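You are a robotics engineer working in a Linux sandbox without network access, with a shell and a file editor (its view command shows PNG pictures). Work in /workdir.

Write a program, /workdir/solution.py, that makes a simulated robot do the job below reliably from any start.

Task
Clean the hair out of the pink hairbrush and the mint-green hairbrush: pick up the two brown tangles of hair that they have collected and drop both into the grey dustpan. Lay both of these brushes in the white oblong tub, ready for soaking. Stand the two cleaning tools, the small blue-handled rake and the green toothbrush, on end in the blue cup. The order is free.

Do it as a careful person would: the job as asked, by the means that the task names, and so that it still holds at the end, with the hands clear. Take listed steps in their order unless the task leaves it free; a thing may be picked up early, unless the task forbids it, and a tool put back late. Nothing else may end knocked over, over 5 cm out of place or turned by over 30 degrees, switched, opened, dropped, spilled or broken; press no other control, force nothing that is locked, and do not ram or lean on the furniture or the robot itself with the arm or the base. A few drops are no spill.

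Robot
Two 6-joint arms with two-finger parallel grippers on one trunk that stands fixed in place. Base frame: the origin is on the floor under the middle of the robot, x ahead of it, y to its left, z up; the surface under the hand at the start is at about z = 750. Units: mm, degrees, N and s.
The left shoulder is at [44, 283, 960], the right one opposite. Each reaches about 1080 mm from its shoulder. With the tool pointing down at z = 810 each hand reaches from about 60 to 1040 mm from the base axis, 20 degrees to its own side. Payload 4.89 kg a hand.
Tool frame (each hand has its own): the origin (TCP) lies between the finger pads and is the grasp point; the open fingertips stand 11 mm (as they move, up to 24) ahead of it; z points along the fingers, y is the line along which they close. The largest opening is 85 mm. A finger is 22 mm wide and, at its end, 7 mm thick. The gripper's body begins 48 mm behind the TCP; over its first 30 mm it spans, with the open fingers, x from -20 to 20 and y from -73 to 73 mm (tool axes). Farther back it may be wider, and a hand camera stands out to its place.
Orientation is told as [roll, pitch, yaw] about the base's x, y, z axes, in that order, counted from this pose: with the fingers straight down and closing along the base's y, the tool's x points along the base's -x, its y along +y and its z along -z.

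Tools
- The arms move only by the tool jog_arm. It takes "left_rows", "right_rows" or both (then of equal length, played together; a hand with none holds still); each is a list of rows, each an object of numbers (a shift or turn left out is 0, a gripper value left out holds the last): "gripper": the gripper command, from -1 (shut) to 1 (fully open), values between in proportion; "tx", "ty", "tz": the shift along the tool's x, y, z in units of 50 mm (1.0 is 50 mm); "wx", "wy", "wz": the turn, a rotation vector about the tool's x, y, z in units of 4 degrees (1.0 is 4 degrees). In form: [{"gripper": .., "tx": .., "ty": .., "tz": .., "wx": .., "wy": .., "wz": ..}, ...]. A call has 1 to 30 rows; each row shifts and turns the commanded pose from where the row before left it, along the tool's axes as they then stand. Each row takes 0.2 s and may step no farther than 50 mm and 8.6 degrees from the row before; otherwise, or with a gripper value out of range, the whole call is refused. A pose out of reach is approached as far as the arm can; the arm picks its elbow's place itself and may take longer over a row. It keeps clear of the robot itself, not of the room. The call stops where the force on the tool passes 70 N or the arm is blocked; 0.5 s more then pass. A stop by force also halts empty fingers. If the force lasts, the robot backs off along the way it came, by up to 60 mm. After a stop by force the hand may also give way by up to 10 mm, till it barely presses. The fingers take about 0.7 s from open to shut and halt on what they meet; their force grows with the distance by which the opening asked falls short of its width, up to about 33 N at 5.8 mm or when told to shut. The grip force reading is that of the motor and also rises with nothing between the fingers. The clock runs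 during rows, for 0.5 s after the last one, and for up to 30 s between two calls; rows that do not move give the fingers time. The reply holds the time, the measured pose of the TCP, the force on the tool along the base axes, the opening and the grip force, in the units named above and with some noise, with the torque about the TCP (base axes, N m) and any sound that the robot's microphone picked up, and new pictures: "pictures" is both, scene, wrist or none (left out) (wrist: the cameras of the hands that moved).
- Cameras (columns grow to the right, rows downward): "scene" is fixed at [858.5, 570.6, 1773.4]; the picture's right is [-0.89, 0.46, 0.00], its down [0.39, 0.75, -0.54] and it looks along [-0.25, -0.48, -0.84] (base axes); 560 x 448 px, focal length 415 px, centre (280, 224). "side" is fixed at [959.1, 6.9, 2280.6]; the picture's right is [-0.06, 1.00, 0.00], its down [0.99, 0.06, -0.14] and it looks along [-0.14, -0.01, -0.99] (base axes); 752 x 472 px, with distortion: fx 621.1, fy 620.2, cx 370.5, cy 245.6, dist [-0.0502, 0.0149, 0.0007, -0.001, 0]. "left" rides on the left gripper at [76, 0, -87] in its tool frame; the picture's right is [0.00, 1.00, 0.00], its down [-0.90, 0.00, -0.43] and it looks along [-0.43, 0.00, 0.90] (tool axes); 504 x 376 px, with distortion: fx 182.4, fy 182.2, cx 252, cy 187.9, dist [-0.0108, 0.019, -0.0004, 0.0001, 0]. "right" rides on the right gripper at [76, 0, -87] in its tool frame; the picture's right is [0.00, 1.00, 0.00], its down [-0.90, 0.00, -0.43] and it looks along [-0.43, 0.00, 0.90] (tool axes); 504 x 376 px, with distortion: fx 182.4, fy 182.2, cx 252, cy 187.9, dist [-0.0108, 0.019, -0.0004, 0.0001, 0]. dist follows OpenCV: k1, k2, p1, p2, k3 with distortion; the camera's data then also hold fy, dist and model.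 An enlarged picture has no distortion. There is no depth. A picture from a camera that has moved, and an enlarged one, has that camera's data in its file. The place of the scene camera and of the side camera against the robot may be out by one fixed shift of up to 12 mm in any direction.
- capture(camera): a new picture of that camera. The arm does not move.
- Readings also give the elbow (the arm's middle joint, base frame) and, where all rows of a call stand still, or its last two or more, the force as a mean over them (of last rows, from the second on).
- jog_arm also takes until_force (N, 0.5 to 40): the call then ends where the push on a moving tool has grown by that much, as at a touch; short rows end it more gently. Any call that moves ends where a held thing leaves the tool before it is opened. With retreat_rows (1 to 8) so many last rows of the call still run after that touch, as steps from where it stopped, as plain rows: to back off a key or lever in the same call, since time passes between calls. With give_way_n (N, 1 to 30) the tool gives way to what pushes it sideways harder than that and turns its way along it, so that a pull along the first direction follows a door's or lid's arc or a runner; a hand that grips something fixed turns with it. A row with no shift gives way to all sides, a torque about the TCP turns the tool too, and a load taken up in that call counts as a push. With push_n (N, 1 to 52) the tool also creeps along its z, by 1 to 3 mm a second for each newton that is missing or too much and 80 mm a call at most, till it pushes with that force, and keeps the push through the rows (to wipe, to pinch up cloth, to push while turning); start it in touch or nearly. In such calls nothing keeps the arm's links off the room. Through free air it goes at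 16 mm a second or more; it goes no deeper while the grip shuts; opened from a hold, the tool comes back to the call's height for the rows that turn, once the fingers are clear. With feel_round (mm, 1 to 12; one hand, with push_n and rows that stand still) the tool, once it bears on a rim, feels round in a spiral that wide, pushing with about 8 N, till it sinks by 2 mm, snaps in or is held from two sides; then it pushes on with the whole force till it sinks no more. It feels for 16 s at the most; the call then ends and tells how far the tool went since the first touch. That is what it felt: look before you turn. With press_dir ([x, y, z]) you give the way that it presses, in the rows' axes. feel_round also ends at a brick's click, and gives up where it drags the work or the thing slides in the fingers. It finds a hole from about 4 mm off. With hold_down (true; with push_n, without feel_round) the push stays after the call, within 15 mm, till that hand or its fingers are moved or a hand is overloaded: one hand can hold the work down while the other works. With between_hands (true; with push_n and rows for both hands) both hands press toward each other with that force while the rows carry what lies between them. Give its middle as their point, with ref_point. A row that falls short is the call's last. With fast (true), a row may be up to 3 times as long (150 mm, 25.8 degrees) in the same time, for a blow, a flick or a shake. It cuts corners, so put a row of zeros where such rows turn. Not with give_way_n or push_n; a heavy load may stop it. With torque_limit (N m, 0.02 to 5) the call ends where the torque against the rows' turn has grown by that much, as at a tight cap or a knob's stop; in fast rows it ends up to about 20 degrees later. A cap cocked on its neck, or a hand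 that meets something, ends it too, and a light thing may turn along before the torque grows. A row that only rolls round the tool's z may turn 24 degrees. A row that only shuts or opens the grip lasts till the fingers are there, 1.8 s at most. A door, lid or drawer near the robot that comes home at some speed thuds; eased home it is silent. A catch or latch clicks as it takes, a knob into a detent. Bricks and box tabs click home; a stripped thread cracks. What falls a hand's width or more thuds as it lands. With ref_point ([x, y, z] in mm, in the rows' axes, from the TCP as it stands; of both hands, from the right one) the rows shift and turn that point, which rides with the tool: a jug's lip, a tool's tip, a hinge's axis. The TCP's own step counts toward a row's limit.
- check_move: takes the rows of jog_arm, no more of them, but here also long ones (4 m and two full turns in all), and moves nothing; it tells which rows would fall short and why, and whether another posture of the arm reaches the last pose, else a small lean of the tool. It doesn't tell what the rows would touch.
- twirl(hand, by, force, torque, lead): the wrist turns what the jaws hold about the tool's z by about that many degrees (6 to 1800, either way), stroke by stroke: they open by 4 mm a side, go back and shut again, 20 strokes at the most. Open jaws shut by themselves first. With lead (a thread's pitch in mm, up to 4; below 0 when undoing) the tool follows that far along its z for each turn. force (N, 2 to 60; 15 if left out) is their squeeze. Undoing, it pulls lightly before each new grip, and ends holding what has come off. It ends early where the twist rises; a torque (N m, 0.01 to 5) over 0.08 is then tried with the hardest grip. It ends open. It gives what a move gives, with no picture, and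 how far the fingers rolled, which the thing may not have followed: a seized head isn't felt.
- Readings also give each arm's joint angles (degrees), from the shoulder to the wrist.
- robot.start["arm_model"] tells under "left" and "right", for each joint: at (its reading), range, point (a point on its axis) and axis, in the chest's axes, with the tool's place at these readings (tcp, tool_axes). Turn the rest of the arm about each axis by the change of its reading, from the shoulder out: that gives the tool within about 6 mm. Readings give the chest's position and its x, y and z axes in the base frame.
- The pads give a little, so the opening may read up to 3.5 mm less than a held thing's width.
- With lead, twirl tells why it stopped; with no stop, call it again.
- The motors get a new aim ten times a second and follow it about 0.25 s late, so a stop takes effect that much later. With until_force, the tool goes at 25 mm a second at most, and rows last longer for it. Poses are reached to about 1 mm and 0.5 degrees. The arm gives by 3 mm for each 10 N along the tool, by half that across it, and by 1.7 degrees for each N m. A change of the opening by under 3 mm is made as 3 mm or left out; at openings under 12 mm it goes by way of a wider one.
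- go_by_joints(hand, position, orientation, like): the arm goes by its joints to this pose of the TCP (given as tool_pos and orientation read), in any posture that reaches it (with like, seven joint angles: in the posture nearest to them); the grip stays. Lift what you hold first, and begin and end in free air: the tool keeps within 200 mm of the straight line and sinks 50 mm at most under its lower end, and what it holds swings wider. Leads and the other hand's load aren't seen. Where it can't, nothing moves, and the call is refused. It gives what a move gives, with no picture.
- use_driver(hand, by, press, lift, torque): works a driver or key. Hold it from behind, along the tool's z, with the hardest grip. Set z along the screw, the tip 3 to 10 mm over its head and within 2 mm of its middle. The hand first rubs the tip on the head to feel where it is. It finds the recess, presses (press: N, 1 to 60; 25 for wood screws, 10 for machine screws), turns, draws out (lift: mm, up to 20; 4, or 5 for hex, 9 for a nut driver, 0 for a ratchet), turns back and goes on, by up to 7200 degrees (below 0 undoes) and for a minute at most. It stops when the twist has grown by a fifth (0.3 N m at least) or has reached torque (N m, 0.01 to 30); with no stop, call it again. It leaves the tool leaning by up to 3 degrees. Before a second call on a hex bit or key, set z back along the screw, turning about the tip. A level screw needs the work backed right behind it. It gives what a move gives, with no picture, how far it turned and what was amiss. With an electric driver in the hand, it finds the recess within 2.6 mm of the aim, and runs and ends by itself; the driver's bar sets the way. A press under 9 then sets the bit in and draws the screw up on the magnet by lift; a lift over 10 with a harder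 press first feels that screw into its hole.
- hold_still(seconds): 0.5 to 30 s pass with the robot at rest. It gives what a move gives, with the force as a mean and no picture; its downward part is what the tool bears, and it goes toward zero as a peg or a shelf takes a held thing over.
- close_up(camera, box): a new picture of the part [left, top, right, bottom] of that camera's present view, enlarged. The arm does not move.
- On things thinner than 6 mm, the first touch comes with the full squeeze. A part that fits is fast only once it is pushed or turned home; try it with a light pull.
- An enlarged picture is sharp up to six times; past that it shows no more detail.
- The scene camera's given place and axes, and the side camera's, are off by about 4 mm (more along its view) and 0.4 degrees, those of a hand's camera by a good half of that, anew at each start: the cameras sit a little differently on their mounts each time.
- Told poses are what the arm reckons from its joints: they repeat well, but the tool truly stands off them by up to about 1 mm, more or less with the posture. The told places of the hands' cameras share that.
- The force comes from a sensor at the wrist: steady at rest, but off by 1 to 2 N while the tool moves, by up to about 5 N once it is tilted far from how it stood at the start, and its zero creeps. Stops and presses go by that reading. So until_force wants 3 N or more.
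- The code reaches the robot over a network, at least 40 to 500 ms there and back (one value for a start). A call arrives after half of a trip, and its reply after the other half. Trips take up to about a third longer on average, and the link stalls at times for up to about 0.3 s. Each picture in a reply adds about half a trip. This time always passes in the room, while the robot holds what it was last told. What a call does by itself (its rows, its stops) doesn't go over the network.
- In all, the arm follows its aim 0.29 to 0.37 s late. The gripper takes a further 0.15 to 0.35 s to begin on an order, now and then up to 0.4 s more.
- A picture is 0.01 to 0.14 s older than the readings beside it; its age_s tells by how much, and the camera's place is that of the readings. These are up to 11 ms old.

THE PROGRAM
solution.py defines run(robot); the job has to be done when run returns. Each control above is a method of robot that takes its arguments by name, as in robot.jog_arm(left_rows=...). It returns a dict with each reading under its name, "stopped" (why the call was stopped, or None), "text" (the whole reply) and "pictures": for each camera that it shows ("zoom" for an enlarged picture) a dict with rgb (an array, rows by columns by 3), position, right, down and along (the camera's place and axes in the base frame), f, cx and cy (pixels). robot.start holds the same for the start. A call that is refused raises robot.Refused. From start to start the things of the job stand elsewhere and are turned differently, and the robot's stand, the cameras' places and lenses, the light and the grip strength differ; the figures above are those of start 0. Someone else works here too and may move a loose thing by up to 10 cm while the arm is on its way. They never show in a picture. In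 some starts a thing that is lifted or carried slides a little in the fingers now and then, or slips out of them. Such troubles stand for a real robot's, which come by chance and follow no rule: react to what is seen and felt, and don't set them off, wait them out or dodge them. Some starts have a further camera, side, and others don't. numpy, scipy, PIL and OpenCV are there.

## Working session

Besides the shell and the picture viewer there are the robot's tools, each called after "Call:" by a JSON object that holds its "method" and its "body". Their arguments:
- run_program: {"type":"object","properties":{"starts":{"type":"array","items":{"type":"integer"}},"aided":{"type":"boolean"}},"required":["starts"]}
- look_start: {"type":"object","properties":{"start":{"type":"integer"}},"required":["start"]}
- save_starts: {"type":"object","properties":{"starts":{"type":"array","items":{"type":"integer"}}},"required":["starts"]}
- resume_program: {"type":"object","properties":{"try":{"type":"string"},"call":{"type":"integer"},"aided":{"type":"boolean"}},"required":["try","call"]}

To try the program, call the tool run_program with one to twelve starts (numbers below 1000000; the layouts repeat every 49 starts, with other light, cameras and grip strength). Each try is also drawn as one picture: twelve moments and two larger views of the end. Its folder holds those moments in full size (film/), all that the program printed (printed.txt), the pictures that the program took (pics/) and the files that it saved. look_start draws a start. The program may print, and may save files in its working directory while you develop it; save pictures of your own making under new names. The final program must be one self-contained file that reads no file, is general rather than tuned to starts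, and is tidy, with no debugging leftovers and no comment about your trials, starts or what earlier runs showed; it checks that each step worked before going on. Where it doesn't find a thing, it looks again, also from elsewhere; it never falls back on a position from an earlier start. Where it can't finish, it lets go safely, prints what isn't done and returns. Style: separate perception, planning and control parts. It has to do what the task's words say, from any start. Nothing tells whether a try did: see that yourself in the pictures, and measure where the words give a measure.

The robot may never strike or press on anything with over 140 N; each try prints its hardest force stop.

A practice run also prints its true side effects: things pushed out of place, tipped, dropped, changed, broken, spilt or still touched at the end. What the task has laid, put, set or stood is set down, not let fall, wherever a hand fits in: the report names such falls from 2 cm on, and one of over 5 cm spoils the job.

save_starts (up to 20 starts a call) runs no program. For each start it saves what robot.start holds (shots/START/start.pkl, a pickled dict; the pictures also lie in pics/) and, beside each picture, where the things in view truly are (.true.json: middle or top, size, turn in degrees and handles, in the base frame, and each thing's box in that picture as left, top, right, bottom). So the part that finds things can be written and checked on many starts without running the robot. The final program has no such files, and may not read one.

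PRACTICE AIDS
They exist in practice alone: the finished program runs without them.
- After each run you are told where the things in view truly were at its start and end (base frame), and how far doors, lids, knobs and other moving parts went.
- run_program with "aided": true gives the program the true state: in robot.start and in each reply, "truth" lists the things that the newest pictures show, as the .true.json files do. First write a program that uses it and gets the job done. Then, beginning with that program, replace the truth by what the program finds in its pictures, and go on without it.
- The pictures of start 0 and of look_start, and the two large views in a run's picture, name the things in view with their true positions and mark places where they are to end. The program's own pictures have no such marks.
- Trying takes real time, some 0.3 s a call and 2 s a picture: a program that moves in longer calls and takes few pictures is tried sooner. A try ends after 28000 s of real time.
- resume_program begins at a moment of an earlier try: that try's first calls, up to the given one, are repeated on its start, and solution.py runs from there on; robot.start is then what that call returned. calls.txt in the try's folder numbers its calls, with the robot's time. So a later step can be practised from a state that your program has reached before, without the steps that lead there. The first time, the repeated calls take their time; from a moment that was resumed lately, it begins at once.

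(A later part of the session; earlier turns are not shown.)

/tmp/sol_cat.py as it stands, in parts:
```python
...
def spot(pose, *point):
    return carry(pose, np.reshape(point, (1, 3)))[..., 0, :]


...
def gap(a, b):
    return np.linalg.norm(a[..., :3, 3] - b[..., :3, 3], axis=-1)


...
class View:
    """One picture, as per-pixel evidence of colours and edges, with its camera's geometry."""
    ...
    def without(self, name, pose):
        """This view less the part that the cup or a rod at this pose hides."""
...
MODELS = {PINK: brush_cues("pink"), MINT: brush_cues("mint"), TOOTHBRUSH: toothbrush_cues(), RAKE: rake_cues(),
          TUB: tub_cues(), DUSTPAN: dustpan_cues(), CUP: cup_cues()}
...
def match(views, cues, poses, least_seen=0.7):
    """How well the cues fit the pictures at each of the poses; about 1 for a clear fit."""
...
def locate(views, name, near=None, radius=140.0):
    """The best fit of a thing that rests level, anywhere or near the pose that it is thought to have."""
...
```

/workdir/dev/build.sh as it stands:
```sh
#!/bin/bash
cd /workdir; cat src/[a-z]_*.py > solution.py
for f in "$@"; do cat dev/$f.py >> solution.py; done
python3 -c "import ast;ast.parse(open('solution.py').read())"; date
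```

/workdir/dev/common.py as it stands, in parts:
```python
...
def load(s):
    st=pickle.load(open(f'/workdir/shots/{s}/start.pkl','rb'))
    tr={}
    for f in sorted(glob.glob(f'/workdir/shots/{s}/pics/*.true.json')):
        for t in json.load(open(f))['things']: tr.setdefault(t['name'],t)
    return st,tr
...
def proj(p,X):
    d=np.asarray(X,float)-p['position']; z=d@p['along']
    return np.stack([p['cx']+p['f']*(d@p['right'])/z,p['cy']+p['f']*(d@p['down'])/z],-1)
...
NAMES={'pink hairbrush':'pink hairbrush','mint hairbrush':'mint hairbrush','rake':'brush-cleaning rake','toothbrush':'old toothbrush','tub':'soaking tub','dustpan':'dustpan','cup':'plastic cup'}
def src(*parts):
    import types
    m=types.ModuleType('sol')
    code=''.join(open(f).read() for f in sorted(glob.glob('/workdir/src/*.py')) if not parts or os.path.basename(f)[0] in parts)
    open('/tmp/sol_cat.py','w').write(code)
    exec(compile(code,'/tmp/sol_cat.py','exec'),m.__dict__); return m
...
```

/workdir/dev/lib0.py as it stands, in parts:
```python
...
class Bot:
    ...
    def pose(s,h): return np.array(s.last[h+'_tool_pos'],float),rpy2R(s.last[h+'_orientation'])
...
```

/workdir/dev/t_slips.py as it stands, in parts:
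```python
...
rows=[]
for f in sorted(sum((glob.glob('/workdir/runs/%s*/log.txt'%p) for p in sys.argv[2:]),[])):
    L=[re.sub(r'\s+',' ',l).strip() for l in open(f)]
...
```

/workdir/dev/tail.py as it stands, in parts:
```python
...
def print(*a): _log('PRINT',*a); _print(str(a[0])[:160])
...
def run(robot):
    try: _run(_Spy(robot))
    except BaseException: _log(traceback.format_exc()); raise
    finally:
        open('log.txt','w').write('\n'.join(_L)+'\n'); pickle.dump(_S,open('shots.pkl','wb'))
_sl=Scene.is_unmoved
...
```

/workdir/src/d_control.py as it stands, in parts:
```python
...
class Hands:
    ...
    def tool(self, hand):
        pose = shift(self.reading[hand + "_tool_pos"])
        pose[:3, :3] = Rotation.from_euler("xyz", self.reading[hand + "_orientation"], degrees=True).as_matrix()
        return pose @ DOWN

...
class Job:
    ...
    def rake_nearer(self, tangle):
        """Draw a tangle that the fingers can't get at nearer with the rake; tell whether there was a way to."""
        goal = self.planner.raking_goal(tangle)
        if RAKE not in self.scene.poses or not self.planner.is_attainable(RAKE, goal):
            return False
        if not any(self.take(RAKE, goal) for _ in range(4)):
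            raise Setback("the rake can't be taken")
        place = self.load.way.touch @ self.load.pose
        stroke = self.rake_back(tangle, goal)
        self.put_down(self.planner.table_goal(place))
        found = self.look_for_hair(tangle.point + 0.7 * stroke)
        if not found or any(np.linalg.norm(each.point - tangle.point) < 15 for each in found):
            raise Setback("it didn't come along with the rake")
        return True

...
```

View /workdir/viz/s.png

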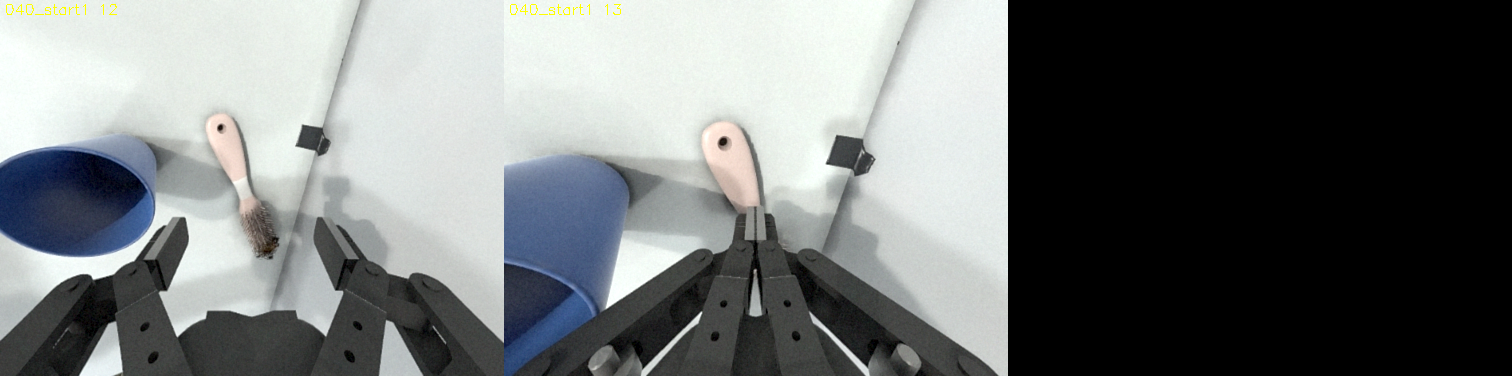

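```bash
cd /workdir; cat > /tmp/t7.py <<'EOF'
from common import *
import re,sys,time
m=src('a','b','c'); n_all=0; t0=time.time()
for f in sorted(sum([glob.glob('/workdir/runs/%s*/log.txt'%a) for a in sys.argv[1:]],[]),reverse=True):
    if time.time()-t0>420: break
    L=open(f).read().split('\n'); S=pickle.load(open(f.replace('log.txt','shots.pkl'),'rb'))
    ce=eval([l for l in L[:3] if 'camera {' in l][0].split('camera ')[1]); T={}
    for k,p in enumerate(S):
        for t in p['truth'] or []: T[t['name']]=t
        if not p['tag'].endswith('home_in') or 'dist' not in p: continue
        p=dict(p); tool=p['tool']; v=None
        for n in m.VESSELS:
            if n not in p['poses'] or np.linalg.norm(p['poses'][n][:2,3]-m.spot(tool,0,0,-60)[:2])>(200 if n==m.CUP else 280): continue
            if n==m.DUSTPAN and 'drop' in p['tag'] or 'put_down' in p['tag'] and n==(m.TUB if p['load'][1] in m.BRUSHES else m.CUP): continue
            if v is None:
                p['position']=p['position']-tool[:3,:3]@ce[p['cam']]; v=m.View(p,tool,p['opening'])
                if p['load'] and p['load'][1]!=m.TANGLE: v=v.without(p['load'][1],tool@p['load'][2])
            fit=m.locate([v],n,p['poses'][n]); t=T[NAMES[n]]; c=np.array(t.get('centre',t.get('top'))[:2]); n_all+=1
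            g=m.gap(fit.pose,p['poses'][n]); tg=np.linalg.norm(c-p['poses'][n][:2,3])
            if g>15 and fit.score>0.45 or tg>15: print(f.split('/')[3],k,n,'true %.0f gap %.0f err %.0f score %.2f old %.2f'%(tg,g,np.linalg.norm(c-fit.pose[:2,3]),fit.score,m.match([v],m.MODELS[n],p['poses'][n][None],least_seen=0.3)[0]),flush=True)
print(n_all,time.time()-t0)
EOF
cd dev; export PYTHONPATH=.:$PYTHONPATH; (timeout 560 python3 /tmp/t7.py 040 029 028 > /tmp/o1 2>&1 & sleep 2; timeout 560 python3 /tmp/t7.py 039 030 027 > /tmp/o2 2>&1; wait); cat /tmp/o1 /tmp/o2
```

```text
040_start8 7 dustpan true 4 gap 136 err 139 score 0.56 old 0.09
040_start8 8 dustpan true 4 gap 58 err 62 score 0.48 old 0.00
040_start8 10 dustpan true 4 gap 91 err 87 score 0.98 old 0.42
040_start8 11 dustpan true 4 gap 127 err 130 score 0.84 old 0.15
040_start8 24 tub true 2 gap 82 err 84 score 0.58 old 0.17
040_start8 25 tub true 2 gap 71 err 72 score 0.51 old 0.31
040_start8 30 tub true 2 gap 148 err 149 score 0.66 old 0.39
040_start8 35 dustpan true 1 gap 175 err 176 score 0.74 old 0.23
040_start8 36 dustpan true 1 gap 140 err 142 score 0.62 old -0.03
040_start8 40 tub true 2 gap 25 err 24 score 0.75 old 0.80
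040_start8 40 dustpan true 1 gap 126 err 126 score 0.56 old -0.05
040_start8 42 dustpan true 1 gap 164 err 164 score 0.73 old 0.00
040_start8 52 tub true 2 gap 165 err 163 score 0.56 old 0.11
040_start46 7 dustpan true 2 gap 154 err 152 score 0.49 old 0.00
040_start46 12 dustpan true 2 gap 92 err 90 score 0.46 old 0.46
040_start46 42 dustpan true 0 gap 191 err 191 score 0.69 old 0.08
040_start46 44 dustpan true 0 gap 108 err 108 score 0.63 old 0.11
040_start46 46 dustpan true 0 gap 129 err 129 score 0.49 old -0.00
040_start46 51 dustpan true 0 gap 104 err 104 score 0.69 old 0.05
040_start46 52 dustpan true 0 gap 182 err 182 score 0.48 old 0.03
040_start46 71 dustpan true 2 gap 21 err 20 score 0.87 old 1.07
040_start46 72 dustpan true 2 gap 47 err 46 score 0.74 old 0.52
040_start46 76 dustpan true 2 gap 116 err 116 score 0.70 old 0.04
040_start46 78 tub true 2 gap 115 err 113 score 0.50 old 0.00
040_start46 78 dustpan true 2 gap 182 err 182 score 0.55 old 0.00
040_start46 88 dustpan true 2 gap 133 err 132 score 0.77 old 0.27
040_start46 89 dustpan true 2 gap 118 err 119 score 0.68 old 0.10
040_start45 15 tub true 2 gap 122 err 123 score 0.93 old 0.24
040_start45 16 tub true 2 gap 147 err 148 score 0.87 old 0.00
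040_start45 33 tub true 1 gap 151 err 152 score 0.50 old 0.00
040_start44 4 tub true 4 gap 113 err 117 score 0.47 old 0.00
040_start44 8 tub true 4 gap 156 err 159 score 0.58 old 0.00
040_start44 8 dustpan true 3 gap 142 err 139 score 0.57 old 0.23
040_start44 31 tub true 4 gap 82 err 83 score 0.54 old 0.07
040_start44 32 dustpan true 1 gap 174 err 175 score 0.91 old 0.76
040_start44 43 dustpan true 1 gap 171 err 170 score 0.54 old 0.04
040_start44 45 dustpan true 1 gap 141 err 140 score 0.54 old 0.00
040_start44 46 dustpan true 1 gap 185 err 186 score 0.46 old 0.00
040_start44 62 dustpan true 1 gap 184 err 185 score 0.55 old 0.03
040_start44 63 dustpan true 1 gap 198 err 199 score 0.46 old 0.00
040_start40 7 tub true 3 gap 84 err 84 score 0.57 old -0.01
040_start40 36 tub true 3 gap 28 err 28 score 0.46 old 0.02
040_start40 53 dustpan true 4 gap 144 err 144 score 0.83 old 0.17
040_start40 54 dustpan true 4 gap 59 err 62 score 0.69 old 0.00
040_start40 71 dustpan true 2 gap 28 err 26 score 0.88 old 0.25
040_start40 85 dustpan true 2 gap 150 err 151 score 0.46 old -0.06
040_start40 87 dustpan true 2 gap 159 err 160 score 0.46 old -0.03
040_start38 4 tub true 3 gap 114 err 116 score 0.52 old 0.00
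040_start36 42 dustpan true 1 gap 133 err 134 score 0.69 old 0.66
040_start340 10 dustpan true 3 gap 17 err 19 score 1.01 old 1.04
040_start340 37 tub true 5 gap 63 err 61 score 0.60 old 0.31
040_start340 98 dustpan true 1 gap 127 err 128 score 0.92 old 1.12
040_start340 99 dustpan true 1 gap 48 err 47 score 0.78 old 0.65
040_start340 106 dustpan true 1 gap 129 err 129 score 0.75 old 0.00
040_start340 116 dustpan true 1 gap 155 err 154 score 0.64 old 0.15
040_start33 4 dustpan true 2 gap 130 err 130 score 0.72 old 0.38
040_start33 5 dustpan true 2 gap 50 err 50 score 0.57 old -0.03
040_start33 41 dustpan true 3 gap 33 err 33 score 0.99 old 0.39
040_start33 42 dustpan true 3 gap 138 err 140 score 0.51 old 0.00
040_start33 72 tub true 1 gap 127 err 126 score 0.91 old 0.48
040_start27 9 cup true 2 gap 23 err 21 score 1.09 old 0.81
040_start26 36 tub true 1 gap 141 err 141 score 0.66 old 0.07
040_start26 42 dustpan true 2 gap 101 err 102 score 0.61 old 0.29
040_start26 44 tub true 1 gap 76 err 75 score 0.48 old 0.00
040_start26 45 dustpan true 2 gap 179 err 181 score 0.64 old 0.38
040_start26 56 dustpan true 2 gap 174 err 177 score 0.66 old 0.49
040_start1 12 cup true 53 gap 3 err 53 score 1.05 old 0.96
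040_start1 13 cup true 54 gap 31 err 24 score 0.86 old 0.95
040_start1 33 dustpan true 1 gap 182 err 183 score 0.70 old 0.00
040_start1 38 cup true 17 gap 13 err 10 score 1.10 old 0.51
040_start1 39 cup true 17 gap 11 err 7 score 0.42 old 0.45
040_start1 40 dustpan true 1 gap 89 err 90 score 0.63 old 0.36
040_start1 41 dustpan true 1 gap 167 err 168 score 0.59 old 0.17
040_start1 43 dustpan true 1 gap 31 err 30 score 1.02 old 0.65
040_start1 44 dustpan true 1 gap 29 err 29 score 0.78 old 0.00
040_start1 60 dustpan true 1 gap 35 err 36 score 0.62 old -0.08
040_start1 61 dustpan true 1 gap 159 err 158 score 0.63 old 0.00
029_start426 15 dustpan true 2 gap 118 err 119 score 0.80 old 0.61
029_start426 16 dustpan true 2 gap 111 err 112 score 0.82 old 0.35
029_start426 28 dustpan true 1 gap 110 err 111 score 0.76 old 0.48
029_start426 29 dustpan true 1 gap 114 err 115 score 0.54 old 0.03
029_start426 36 dustpan true 1 gap 125 err 126 score 0.93 old 0.20
029_start426 37 dustpan true 1 gap 146 err 147 score 0.77 old 0.08
029_start426 41 dustpan true 1 gap 161 err 163 score 0.82 old -0.01
029_start426 54 dustpan true 1 gap 144 err 145 score 0.64 old 0.53
029_start426 55 dustpan true 1 gap 63 err 64 score 0.59 old 0.02
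029_start426 59 dustpan true 1 gap 142 err 143 score 0.56 old 0.32
029_start425 4 dustpan true 1 gap 106 err 106 score 0.84 old 0.38
029_start425 5 dustpan true 1 gap 108 err 107 score 0.66 old 0.19
029_start425 6 dustpan true 1 gap 106 err 107 score 0.83 old 0.34
029_start425 22 cup true 3 gap 37 err 35 score 0.75 old 0.70
029_start425 58 dustpan true 1 gap 31 err 30 score 1.01 old 0.52
029_start425 59 dustpan true 1 gap 135 err 136 score 0.62 old 0.00
029_start425 65 dustpan true 1 gap 138 err 139 score 0.85 old 0.22
029_start425 66 dustpan true 1 gap 31 err 31 score 0.78 old 0.12
029_start425 73 tub true 1 gap 126 err 127 score 0.90 old 0.54
029_start424 5 tub true 3 gap 153 err 150 score 0.61 old 0.15
029_start424 9 tub true 3 gap 71 err 69 score 0.74 old 0.53
029_start424 10 tub true 3 gap 102 err 99 score 0.55 old 0.33
029_start424 15 tub true 3 gap 187 err 185 score 0.56 old 0.00
029_start424 15 dustpan true 0 gap 44 err 44 score 0.61 old 0.14
029_start424 16 dustpan true 0 gap 48 err 48 score 0.53 old 0.00
029_start422 5 tub true 2 gap 178 err 180 score 0.53 old 0.10
029_start422 20 tub true 2 gap 161 err 163 score 0.46 old 0.00
029_start422 40 dustpan true 1 gap 99 err 100 score 0.70 old 0.00
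029_start422 54 dustpan true 1 gap 100 err 100 score 0.76 old 0.00
029_start422 55 dustpan true 1 gap 166 err 166 score 0.49 old 0.00
029_start421 14 dustpan true 1 gap 79 err 79 score 0.56 old 0.03
029_start421 26 dustpan true 1 gap 137 err 137 score 0.52 old 0.04
029_start421 27 dustpan true 1 gap 145 err 146 score 0.53 old 0.00
029_start411 16 dustpan true 1 gap 124 err 125 score 0.64 old 0.00
029_start411 29 dustpan true 1 gap 126 err 125 score 0.70 old 0.19
029_start411 30 dustpan true 1 gap 107 err 107 score 0.56 old 0.00
029_start411 32 dustpan true 1 gap 119 err 119 score 0.65 old 0.10
029_start411 33 dustpan true 1 gap 112 err 112 score 0.69 old 0.00
029_start407 4 dustpan true 3 gap 169 err 168 score 0.49 old 0.00
029_start407 16 dustpan true 2 gap 77 err 77 score 0.76 old 0.19
029_start407 17 dustpan true 2 gap 145 err 147 score 0.52 old 0.02
029_start407 35 dustpan true 2 gap 152 err 153 score 0.98 old 0.53
029_start407 37 dustpan true 2 gap 148 err 148 score 0.88 old 0.38
029_start407 56 tub true 2 gap 52 err 50 score 0.49 old 0.02
029_start407 85 tub true 3 gap 135 err 132 score 0.51 old 0.31
029_start405 16 dustpan true 1 gap 94 err 94 score 0.70 old 0.15
029_start405 26 dustpan true 1 gap 38 err 39 score 0.45 old 0.00
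029_start405 58 dustpan true 1 gap 140 err 140 score 0.59 old 0.35
029_start405 60 dustpan true 1 gap 60 err 60 score 0.72 old 0.01
029_start405 61 dustpan true 1 gap 141 err 141 score 0.79 old 0.00
029_start401 4 dustpan true 0 gap 143 err 143 score 0.78 old 0.39
029_start401 5 dustpan true 0 gap 150 err 150 score 0.51 old 0.07
029_start401 15 dustpan true 1 gap 128 err 128 score 0.63 old 0.00
029_start401 17 tub true 2 gap 134 err 137 score 0.52 old 0.61
029_start401 23 tub true 2 gap 82 err 84 score 0.68 old 0.31
029_start401 28 dustpan true 1 gap 37 err 36 score 0.86 old 0.28
029_start401 29 dustpan true 1 gap 161 err 160 score 0.57 old -0.00
029_start401 45 dustpan true 1 gap 139 err 140 score 0.75 old 0.00
029_start397 4 tub true 2 gap 191 err 193 score 0.53 old 0.00
029_start397 5 tub true 2 gap 158 err 160 score 0.55 old 0.00
029_start394 10 tub true 2 gap 131 err 129 score 0.54 old 0.33
029_start394 12 dustpan true 2 gap 146 err 145 score 0.57 old -0.05
029_start394 23 dustpan true 1 gap 109 err 107 score 1.06 old -0.00
029_start269 13 dustpan true 1 gap 101 err 100 score 1.00 old 0.37
029_start269 14 dustpan true 1 gap 81 err 81 score 0.89 old 0.19
029_start269 15 dustpan true 1 gap 102 err 101 score 0.63 old 0.15
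029_start269 26 dustpan true 1 gap 42 err 41 score 1.02 old 0.36
029_start269 43 dustpan true 1 gap 167 err 167 score 0.83 old 0.26
028_start371 32 tub true 4 gap 160 err 157 score 0.54 old 0.00
028_start371 33 dustpan true 1 gap 88 err 88 score 0.60 old -0.01
028_start371 34 tub true 4 gap 57 err 61 score 0.58 old 0.11
028_start371 34 dustpan true 1 gap 120 err 120 score 0.56 old 0.00
028_start371 38 tub true 4 gap 150 err 154 score 0.46 old 0.00
028_start371 39 dustpan true 1 gap 195 err 196 score 0.48 old 0.00
028_start371 48 dustpan true 1 gap 19 err 18 score 0.70 old 0.21
028_start371 49 dustpan true 1 gap 111 err 110 score 0.64 old 0.00
028_start370 29 tub true 3 gap 61 err 60 score 0.55 old 0.51
028_start369 18 dustpan true 1 gap 138 err 138 score 0.45 old 0.21
028_start369 18 cup true 1 gap 58 err 58 score 0.68 old 0.68
028_start369 38 tub true 2 gap 146 err 144 score 0.65 old 0.12
028_start369 46 tub true 2 gap 138 err 137 score 0.78 old 0.70
028_start369 49 dustpan true 3 gap 175 err 176 score 0.60 old 0.21
028_start369 60 dustpan true 3 gap 168 err 169 score 0.71 old 0.37
028_start365 13 dustpan true 3 gap 32 err 29 score 0.83 old 0.51
028_start365 14 dustpan true 3 gap 53 err 55 score 0.75 old 0.18
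028_start365 15 dustpan true 3 gap 61 err 63 score 0.84 old -0.04
028_start365 25 dustpan true 2 gap 75 err 73 score 0.99 old 0.52
028_start365 26 dustpan true 2 gap 37 err 35 score 0.91 old 0.16
028_start365 47 tub true 1 gap 125 err 124 score 0.57 old 0.29
028_start362 14 dustpan true 2 gap 105 err 107 score 0.64 old -0.00
028_start362 27 dustpan true 2 gap 117 err 118 score 0.67 old 0.16
028_start362 28 dustpan true 2 gap 109 err 111 score 0.53 old 0.00
028_start362 30 dustpan true 2 gap 128 err 130 score 0.62 old 0.30
028_start362 31 dustpan true 2 gap 141 err 143 score 0.66 old 0.00
028_start356 17 dustpan true 1 gap 145 err 144 score 0.67 old 0.34
028_start356 27 dustpan true 2 gap 61 err 59 score 0.53 old 0.04
028_start356 47 dustpan true 2 gap 53 err 54 score 0.62 old 0.50
028_start356 49 dustpan true 2 gap 99 err 100 score 0.67 old 0.05
028_start356 50 dustpan true 2 gap 146 err 146 score 0.59 old -0.01
028_start356 51 dustpan true 2 gap 100 err 101 score 0.71 old 0.11
028_start356 55 dustpan true 2 gap 140 err 142 score 0.60 old 0.48
028_start356 57 dustpan true 2 gap 58 err 59 score 0.72 old 0.14
028_start356 58 dustpan true 2 gap 140 err 141 score 0.78 old 0.00
028_start349 15 tub true 5 gap 127 err 127 score 0.63 old 0.22
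028_start349 16 tub true 5 gap 143 err 143 score 0.56 old 0.00
028_start349 35 tub true 1 gap 181 err 181 score 0.54 old 0.26
028_start349 50 dustpan true 2 gap 113 err 113 score 0.54 old 0.49
028_start349 51 dustpan true 2 gap 160 err 161 score 0.50 old 0.27
028_start346 7 dustpan true 5 gap 133 err 138 score 0.60 old 0.00
028_start346 9 tub true 4 gap 60 err 64 score 0.49 old 0.34
028_start346 44 dustpan true 2 gap 68 err 68 score 0.64 old -0.11
028_start346 45 dustpan true 2 gap 154 err 154 score 0.80 old -0.07
028_start346 47 dustpan true 2 gap 73 err 71 score 0.84 old 0.01
028_start346 48 dustpan true 2 gap 71 err 73 score 0.57 old 0.11
028_start346 52 tub true 1 gap 155 err 154 score 0.47 old 0.40
028_start346 55 dustpan true 2 gap 74 err 76 score 0.62 old 0.12
028_start346 56 dustpan true 2 gap 105 err 107 score 0.58 old -0.00
028_start346 58 tub true 1 gap 154 err 153 score 0.46 old 0.00
028_start346 71 dustpan true 2 gap 143 err 143 score 0.67 old 0.00
028_start344 18 cup true 1 gap 23 err 23 score 1.00 old 0.86
028_start344 23 dustpan true 1 gap 168 err 169 score 0.75 old 0.00
028_start344 30 dustpan true 1 gap 31 err 31 score 1.04 old 0.35
028_start344 31 dustpan true 1 gap 31 err 31 score 0.81 old 0.00
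028_start344 33 dustpan true 1 gap 30 err 29 score 1.04 old 0.42
028_start344 34 dustpan true 1 gap 32 err 32 score 0.78 old 0.00
028_start344 50 dustpan true 1 gap 138 err 138 score 0.65 old -0.04
028_start344 51 dustpan true 1 gap 162 err 162 score 0.60 old 0.00
028_start344 52 dustpan true 1 gap 136 err 136 score 0.63 old -0.03
028_start344 54 dustpan true 1 gap 86 err 87 score 0.77 old -0.02
028_start317 7 dustpan true 1 gap 153 err 153 score 0.66 old -0.08
028_start317 30 dustpan true 1 gap 63 err 64 score 0.57 old 0.01
028_start317 35 tub true 1 gap 87 err 86 score 0.61 old 0.33
028_start317 43 dustpan true 1 gap 93 err 92 score 0.65 old 0.23
028_start317 58 dustpan true 1 gap 152 err 153 score 0.74 old 0.00
028_start312 5 tub true 2 gap 205 err 204 score 0.73 old 0.35
028_start312 7 tub true 2 gap 92 err 91 score 0.64 old 0.68
028_start312 14 dustpan true 1 gap 80 err 79 score 0.86 old 0.24
028_start312 15 dustpan true 1 gap 75 err 76 score 0.52 old 0.29
028_start312 21 tub true 2 gap 146 err 145 score 0.51 old 0.16
028_start312 25 dustpan true 1 gap 113 err 112 score 0.57 old 0.01
028_start312 26 dustpan true 1 gap 201 err 202 score 0.56 old -0.01
028_start312 38 tub true 7 gap 108 err 104 score 0.63 old 0.35
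028_start312 39 tub true 7 gap 127 err 122 score 0.53 old 0.14
028_start312 41 tub true 7 gap 171 err 167 score 0.87 old 0.33
028_start312 43 tub true 7 gap 154 err 148 score 0.50 old 0.00
028_start263 5 tub true 1 gap 202 err 201 score 0.64 old -0.02
028_start263 14 dustpan true 1 gap 80 err 79 score 0.84 old 0.47
028_start263 15 dustpan true 1 gap 157 err 155 score 0.52 old 0.13
028_start263 25 dustpan true 1 gap 95 err 94 score 0.59 old 0.24
028_start263 26 dustpan true 1 gap 172 err 173 score 0.56 old 0.17
028_start263 40 tub true 1 gap 128 err 128 score 0.69 old 0.59
028_start263 41 tub true 1 gap 131 err 130 score 0.48 old 0.11
028_start263 43 tub true 1 gap 168 err 168 score 0.87 old 0.40
641 345.740464925766
039_start8 148 dustpan true 4 gap 138 err 135 score 1.03 old 0.59
039_start8 180 tub true 2 gap 23 err 23 score 0.76 old 0.84
< truncated lines 234-291 >
...34 score 0.78 old 0.17
039_start25 8 tub true 2 gap 149 err 149 score 0.51 old 0.00
039_start25 8 dustpan true 3 gap 180 err 182 score 0.46 old 0.02
039_start25 9 dustpan true 3 gap 137 err 137 score 0.96 old 0.72
039_start25 21 dustpan true 2 gap 33 err 31 score 1.02 old 0.25
039_start25 22 dustpan true 2 gap 31 err 33 score 0.73 old 0.00
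039_start25 28 dustpan true 2 gap 87 err 86 score 0.81 old 0.67
039_start25 32 dustpan true 2 gap 129 err 130 score 0.59 old 0.00
039_start25 36 dustpan true 2 gap 137 err 139 score 0.47 old -0.00
039_start25 38 tub true 1 gap 39 err 39 score 0.61 old 0.50
039_start25 39 dustpan true 2 gap 155 err 154 score 0.52 old 0.00
039_start242 10 dustpan true 2 gap 135 err 137 score 0.94 old 0.37
039_start242 11 dustpan true 2 gap 192 err 193 score 0.71 old 0.28
039_start242 13 dustpan true 2 gap 106 err 108 score 0.62 old 0.17
039_start242 18 dustpan true 2 gap 102 err 104 score 0.60 old 0.12
039_start242 19 dustpan true 2 gap 184 err 185 score 0.48 old 0.03
039_start242 51 dustpan true 1 gap 109 err 109 score 0.59 old 0.08
039_start242 58 dustpan true 1 gap 102 err 103 score 0.59 old 0.10
039_start242 59 dustpan true 1 gap 189 err 188 score 0.49 old 0.04
039_start242 81 dustpan true 2 gap 40 err 42 score 0.80 old 0.20
039_start242 83 dustpan true 2 gap 82 err 80 score 0.94 old 0.54
039_start242 84 dustpan true 2 gap 20 err 22 score 0.77 old 0.04
039_start242 88 dustpan true 2 gap 105 err 107 score 0.69 old 0.04
039_start242 90 tub true 2 gap 114 err 113 score 0.50 old 0.00
039_start242 90 dustpan true 2 gap 186 err 187 score 0.54 old 0.01
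039_start242 100 tub true 2 gap 132 err 131 score 0.51 old 0.22
039_start242 100 dustpan true 2 gap 132 err 130 score 0.80 old 0.44
039_start242 101 dustpan true 2 gap 117 err 119 score 0.66 old 0.09
039_start193 7 tub true 1 gap 118 err 116 score 0.61 old 0.34
039_start193 13 dustpan true 2 gap 104 err 104 score 0.58 old 0.13
039_start193 15 dustpan true 2 gap 134 err 133 score 0.50 old 0.00
039_start193 18 dustpan true 2 gap 106 err 105 score 0.62 old 0.23
039_start193 48 dustpan true 0 gap 24 err 24 score 0.84 old 0.46
039_start193 49 dustpan true 0 gap 40 err 39 score 0.77 old 0.16
039_start193 51 dustpan true 0 gap 76 err 76 score 0.97 old 0.59
039_start193 56 dustpan true 0 gap 197 err 197 score 0.68 old 0.07
039_start193 58 tub true 2 gap 196 err 197 score 0.58 old 0.00
039_start193 58 dustpan true 0 gap 174 err 174 score 0.53 old 0.00
039_start193 68 tub true 2 gap 132 err 132 score 0.50 old 0.21
039_start193 68 dustpan true 0 gap 134 err 134 score 0.83 old 0.50
039_start193 69 dustpan true 0 gap 176 err 176 score 0.72 old 0.07
039_start193 70 tub true 2 gap 131 err 131 score 0.52 old 0.20
039_start193 70 dustpan true 0 gap 132 err 132 score 0.79 old 0.49
039_start193 72 dustpan true 0 gap 146 err 147 score 0.63 old -0.03
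039_start193 74 tub true 2 gap 146 err 147 score 0.50 old 0.16
039_start14 31 dustpan true 2 gap 143 err 143 score 0.69 old 0.32
039_start11 4 dustpan true 2 gap 156 err 155 score 0.47 old 0.02
039_start1 4 dustpan true 1 gap 42 err 43 score 0.76 old 0.25
039_start1 23 dustpan true 2 gap 164 err 166 score 0.72 old 0.00
039_start1 30 dustpan true 2 gap 79 err 81 score 0.66 old 0.41
039_start1 33 dustpan true 2 gap 29 err 29 score 1.03 old 0.57
039_start1 50 dustpan true 2 gap 112 err 110 score 0.61 old -0.07
039_start1 51 dustpan true 2 gap 151 err 149 score 0.60 old 0.00
030_start469 32 tub true 2 gap 166 err 164 score 0.51 old 0.00
030_start469 38 tub true 2 gap 142 err 144 score 0.53 old 0.04
030_start469 49 dustpan true 5 gap 137 err 137 score 0.66 old -0.00
030_start462 14 dustpan true 2 gap 20 err 21 score 0.89 old 0.64
030_start462 15 dustpan true 2 gap 25 err 28 score 0.73 old 0.37
030_start462 21 tub true 2 gap 149 err 151 score 0.79 old 0.56
030_start462 35 tub true 2 gap 77 err 79 score 0.47 old 0.00
030_start462 36 tub true 2 gap 69 err 70 score 0.66 old 0.59
030_start462 39 tub true 2 gap 111 err 110 score 0.73 old 0.34
030_start462 41 tub true 2 gap 128 err 129 score 0.48 old 0.00
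030_start461 5 dustpan true 2 gap 152 err 153 score 0.70 old 0.52
030_start461 7 dustpan true 2 gap 47 err 48 score 0.65 old 0.50
030_start461 21 dustpan true 2 gap 161 err 163 score 0.75 old 0.15
030_start461 30 tub true 1 gap 42 err 41 score 0.89 old 0.71
030_start461 45 tub true 1 gap 107 err 107 score 0.68 old 0.43
030_start461 48 tub true 1 gap 166 err 166 score 0.51 old 0.11
030_start461 50 tub true 1 gap 149 err 149 score 0.64 old 0.41
030_start461 51 tub true 1 gap 154 err 154 score 0.56 old 0.00
030_start460 14 dustpan true 1 gap 104 err 104 score 0.62 old -0.01
030_start460 15 dustpan true 1 gap 156 err 157 score 0.46 old 0.00
030_start460 27 dustpan true 2 gap 115 err 117 score 0.63 old 0.25
030_start460 28 dustpan true 2 gap 98 err 100 score 0.60 old 0.03
030_start460 30 dustpan true 2 gap 169 err 171 score 0.63 old 0.13
030_start460 31 dustpan true 2 gap 109 err 110 score 0.66 old 0.00
030_start459 5 tub true 3 gap 199 err 201 score 0.70 old 0.23
030_start459 7 tub true 3 gap 198 err 200 score 0.70 old 0.23
030_start459 9 tub true 3 gap 95 err 91 score 0.63 old 0.56
030_start459 16 dustpan true 2 gap 81 err 81 score 0.85 old 0.60
030_start459 17 dustpan true 2 gap 173 err 174 score 0.53 old 0.06
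030_start459 29 dustpan true 1 gap 179 err 179 score 0.67 old 0.11
030_start459 30 dustpan true 1 gap 42 err 43 score 0.66 old 0.15
030_start459 42 tub true 2 gap 93 err 95 score 0.70 old 0.42
030_start459 45 tub true 2 gap 169 err 171 score 0.89 old 0.44
030_start459 47 tub true 2 gap 143 err 144 score 0.50 old 0.07
030_start456 4 dustpan true 2 gap 138 err 137 score 0.45 old 0.00
030_start456 14 dustpan true 1 gap 69 err 70 score 0.73 old 0.12
030_start456 25 tub true 2 gap 130 err 131 score 0.47 old 0.33
030_start456 33 dustpan true 1 gap 141 err 141 score 0.80 old 0.35
030_start456 54 tub true 3 gap 36 err 36 score 0.46 old 0.08
030_start456 56 tub true 3 gap 41 err 42 score 0.48 old 0.09
030_start454 15 dustpan true 1 gap 112 err 111 score 0.66 old 0.43
030_start454 16 dustpan true 1 gap 139 err 138 score 0.69 old 0.16
030_start454 46 dustpan true 1 gap 55 err 55 score 0.63 old 0.31
030_start454 48 dustpan true 1 gap 61 err 62 score 0.78 old -0.01
030_start454 49 dustpan true 1 gap 144 err 145 score 0.67 old -0.00
030_start450 4 dustpan true 84 gap 84 err 2 score 0.71 old -0.11
030_start450 5 dustpan true 84 gap 156 err 103 score 0.59 old -0.10
030_start450 16 dustpan true 4 gap 146 err 149 score 0.61 old 0.08
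030_start450 17 dustpan true 4 gap 130 err 133 score 0.46 old 0.06
030_start450 18 dustpan true 4 gap 170 err 173 score 0.56 old 0.00
030_start450 25 dustpan true 2 gap 141 err 143 score 0.52 old 0.00
030_start450 30 dustpan true 2 gap 44 err 45 score 0.69 old 0.49
030_start450 58 dustpan true 5 gap 114 err 118 score 0.64 old 0.06
030_start449 7 dustpan true 4 gap 135 err 138 score 0.55 old 0.11
030_start449 8 dustpan true 4 gap 145 err 148 score 0.60 old 0.00
030_start449 10 dustpan true 4 gap 93 err 89 score 0.78 old 0.21
030_start449 11 dustpan true 4 gap 126 err 130 score 0.70 old 0.07
030_start449 12 dustpan true 4 gap 154 err 158 score 0.62 old 0.00
030_start449 23 tub true 1 gap 65 err 64 score 0.50 old 0.00
030_start449 24 tub true 1 gap 68 err 67 score 0.49 old 0.23
030_start449 29 tub true 1 gap 186 err 186 score 0.61 old 0.25
030_start449 34 dustpan true 1 gap 177 err 178 score 0.69 old 0.17
030_start449 35 dustpan true 1 gap 150 err 151 score 0.64 old 0.02
030_start449 39 tub true 2 gap 22 err 20 score 0.76 old 0.74
030_start449 39 dustpan true 1 gap 166 err 166 score 0.59 old 0.08
030_start449 41 dustpan true 1 gap 156 err 156 score 0.70 old 0.00
030_start449 51 tub true 2 gap 165 err 164 score 0.57 old 0.16
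030_start424 5 tub true 3 gap 149 err 146 score 0.64 old 0.19
030_start424 9 tub true 3 gap 71 err 69 score 0.79 old 0.50
030_start424 10 tub true 3 gap 104 err 101 score 0.53 old 0.28
030_start424 18 dustpan true 1 gap 46 err 46 score 0.70 old 0.57
030_start424 19 dustpan true 1 gap 16 err 16 score 0.69 old 0.32
030_start424 31 dustpan true 2 gap 46 err 45 score 0.64 old 0.00
030_start424 32 dustpan true 2 gap 46 err 46 score 0.46 old 0.00
027_start325 9 tub true 2 gap 116 err 119 score 0.68 old 0.51
027_start325 10 tub true 2 gap 187 err 189 score 0.58 old 0.01
027_start325 15 dustpan true 2 gap 114 err 113 score 0.79 old 0.43
027_start325 16 dustpan true 2 gap 92 err 92 score 0.68 old 0.24
027_start325 28 dustpan true 2 gap 114 err 116 score 0.67 old 0.08
027_start325 38 tub true 2 gap 100 err 100 score 0.50 old -0.02
027_start325 41 tub true 2 gap 117 err 117 score 0.81 old 0.00
027_start319 7 tub true 3 gap 75 err 75 score 0.58 old 0.32
027_start319 7 dustpan true 3 gap 122 err 123 score 0.76 old 0.10
027_start319 8 dustpan true 3 gap 141 err 140 score 0.54 old -0.03
027_start319 20 dustpan true 2 gap 152 err 153 score 0.80 old 0.45
027_start319 44 dustpan true 3 gap 115 err 113 score 0.81 old 0.58
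027_start319 49 dustpan true 2 gap 34 err 33 score 1.01 old 0.42
027_start319 57 dustpan true 2 gap 28 err 26 score 0.79 old 0.70
027_start319 60 dustpan true 2 gap 81 err 79 score 0.92 old 0.29
027_start319 66 tub true 2 gap 39 err 38 score 0.60 old 0.58
027_start319 67 dustpan true 2 gap 155 err 153 score 0.47 old 0.03
027_start317 7 dustpan true 2 gap 153 err 153 score 0.67 old -0.02
027_start317 28 dustpan true 2 gap 65 err 67 score 0.55 old 0.00
027_start317 33 tub true 2 gap 84 err 86 score 0.56 old 0.22
027_start317 41 dustpan true 2 gap 96 err 94 score 0.70 old 0.22
027_start317 68 dustpan true 2 gap 156 err 157 score 0.78 old 0.00
027_start315 14 dustpan true 2 gap 25 err 27 score 0.87 old 0.59
027_start315 15 dustpan true 2 gap 34 err 35 score 0.68 old 0.26
027_start315 21 tub true 1 gap 151 err 152 score 0.80 old 0.39
027_start315 36 tub true 2 gap 114 err 115 score 0.66 old 0.32
027_start315 39 tub true 2 gap 105 err 106 score 0.87 old 0.44
027_start315 41 tub true 2 gap 168 err 169 score 0.47 old 0.00
027_start314 5 dustpan true 4 gap 167 err 170 score 0.68 old 0.40
027_start314 7 dustpan true 4 gap 42 err 45 score 0.68 old 0.33
027_start314 20 dustpan true 2 gap 30 err 30 score 0.99 old 0.76
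027_start314 21 dustpan true 2 gap 73 err 73 score 0.80 old 0.43
027_start314 30 tub true 2 gap 43 err 41 score 0.86 old 0.49
027_start314 47 tub true 2 gap 155 err 154 score 0.66 old 0.48
027_start314 48 tub true 2 gap 151 err 150 score 0.55 old 0.00
027_start312 5 tub true 2 gap 200 err 199 score 0.63 old 0.12
027_start312 14 dustpan true 1 gap 78 err 77 score 0.82 old 0.30
027_start312 15 dustpan true 1 gap 75 err 76 score 0.51 old 0.28
027_start312 21 tub true 2 gap 149 err 148 score 0.50 old 0.15
027_start312 36 tub true 2 gap 146 err 145 score 0.46 old 0.14
027_start312 51 tub true 3 gap 147 err 145 score 0.46 old 0.13
027_start312 55 dustpan true 2 gap 121 err 119 score 0.61 old 0.03
027_start312 56 dustpan true 2 gap 190 err 192 score 0.59 old -0.00
027_start312 70 tub true 8 gap 108 err 103 score 0.66 old 0.29
027_start312 71 tub true 8 gap 128 err 123 score 0.53 old 0.11
027_start312 73 tub true 8 gap 174 err 169 score 0.89 old 0.36
027_start312 75 tub true 8 gap 153 err 146 score 0.48 old 0.00
027_start309 4 dustpan true 4 gap 140 err 137 score 0.49 old 0.00
027_start309 13 cup true 3 gap 45 err 44 score 0.98 old 0.76
027_start309 17 dustpan true 2 gap 146 err 148 score 0.67 old 0.03
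027_start309 18 dustpan true 2 gap 173 err 175 score 0.59 old 0.00
027_start309 28 tub true 2 gap 125 err 127 score 0.55 old 0.42
027_start309 36 dustpan true 1 gap 150 err 149 score 0.92 old 0.30
027_start309 55 tub true 3 gap 42 err 40 score 0.52 old 0.22
027_start304 12 dustpan true 2 gap 91 err 89 score 0.54 old 0.11
027_start304 13 dustpan true 2 gap 123 err 121 score 0.63 old 0.00
027_start304 28 dustpan true 3 gap 159 err 162 score 0.95 old 0.14
027_start304 29 dustpan true 3 gap 87 err 90 score 0.61 old 0.00
027_start304 33 tub true 2 gap 166 err 164 score 0.48 old 0.03
027_start304 45 tub true 2 gap 35 err 34 score 0.52 old 0.13
027_start304 47 dustpan true 3 gap 79 err 80 score 0.66 old 0.11
027_start304 48 dustpan true 3 gap 120 err 122 score 0.52 old 0.00
027_start302 7 dustpan true 2 gap 190 err 190 score 0.72 old 0.11
027_start302 8 dustpan true 2 gap 139 err 140 score 0.68 old 0.01
027_start302 9 dustpan true 2 gap 180 err 180 score 0.68 old 0.11
027_start302 10 dustpan true 2 gap 139 err 140 score 0.69 old -0.00
027_start302 22 tub true 4 gap 69 err 65 score 0.88 old 0.29
027_start302 23 tub true 4 gap 62 err 64 score 0.55 old 0.16
027_start302 28 tub true 4 gap 64 err 61 score 0.70 old 0.18
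027_start302 33 dustpan true 2 gap 29 err 31 score 0.46 old 0.00
027_start302 34 dustpan true 2 gap 163 err 165 score 0.46 old 0.00
027_start302 38 tub true 2 gap 20 err 19 score 0.83 old 0.76
027_start302 38 dustpan true 2 gap 167 err 167 score 0.60 old 0.02
027_start302 40 dustpan true 2 gap 156 err 155 score 0.66 old 0.00
027_start302 50 tub true 2 gap 165 err 163 score 0.50 old 0.11
027_start257 32 dustpan true 2 gap 132 err 131 score 0.48 old -0.03
027_start257 34 dustpan true 2 gap 147 err 146 score 0.48 old 0.00
027_start257 45 dustpan true 2 gap 51 err 52 score 0.77 old -0.05
027_start257 46 tub true 2 gap 142 err 142 score 0.81 old 0.45
027_start257 46 dustpan true 2 gap 38 err 37 score 0.89 old 0.03
027_start257 47 tub true 2 gap 173 err 173 score 0.50 old 0.11
027_start257 47 dustpan true 2 gap 124 err 122 score 0.65 old 0.00
027_start257 49 tub true 2 gap 108 err 107 score 0.84 old 0.63
027_start257 50 tub true 2 gap 153 err 152 score 0.59 old 0.00
027_start257 61 tub true 2 gap 118 err 117 score 0.82 old 0.74
027_start257 62 tub true 2 gap 120 err 118 score 0.58 old 0.00
027_start257 73 tub true 2 gap 107 err 106 score 0.82 old 0.72
027_start257 74 tub true 2 gap 159 err 158 score 0.64 old 0.00
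027_start257 75 tub true 2 gap 105 err 103 score 0.77 old 0.78
027_start257 76 tub true 2 gap 130 err 129 score 0.64 old 0.67
027_start257 88 tub true 2 gap 129 err 129 score 0.64 old 0.58
027_start257 89 tub true 2 gap 138 err 137 score 0.50 old 0.09
027_start257 90 tub true 2 gap 143 err 142 score 0.79 old 0.75
027_start257 90 dustpan true 6 gap 30 err 37 score 0.90 old 0.11
027_start257 91 tub true 2 gap 173 err 172 score 0.48 old 0.02
027_start257 91 dustpan true 6 gap 114 err 120 score 0.64 old 0.00
027_start257 93 tub true 2 gap 110 err 108 score 0.87 old 0.67
027_start257 94 tub true 2 gap 121 err 120 score 0.58 old 0.00
027_start254 4 dustpan true 4 gap 162 err 158 score 0.73 old 0.42
027_start254 16 dustpan true 2 gap 133 err 134 score 0.64 old 0.00
027_start254 18 tub true 0 gap 124 err 124 score 0.49 old 0.42
027_start254 29 dustpan true 1 gap 51 err 50 score 0.83 old 0.25
027_start254 30 dustpan true 1 gap 153 err 153 score 0.60 old 0.04
027_start254 46 dustpan true 1 gap 144 err 144 score 0.81 old 0.00
683 381.4227845668793
```

```bash
cd /workdir && dev/build.sh && python3 dev/lint.py; wc -l solution.py; grep -n -i -E "truth|harness|pickle|open\(|shots\.pkl|log\.txt" solution.py | head; diff -rq src bak/v040
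```

```text
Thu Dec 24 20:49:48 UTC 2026
unused []
unknown set()
unused in update {'goal'}
long [] lines 1991
1991 solution.py
1575:    def lower_and_open(self):
```

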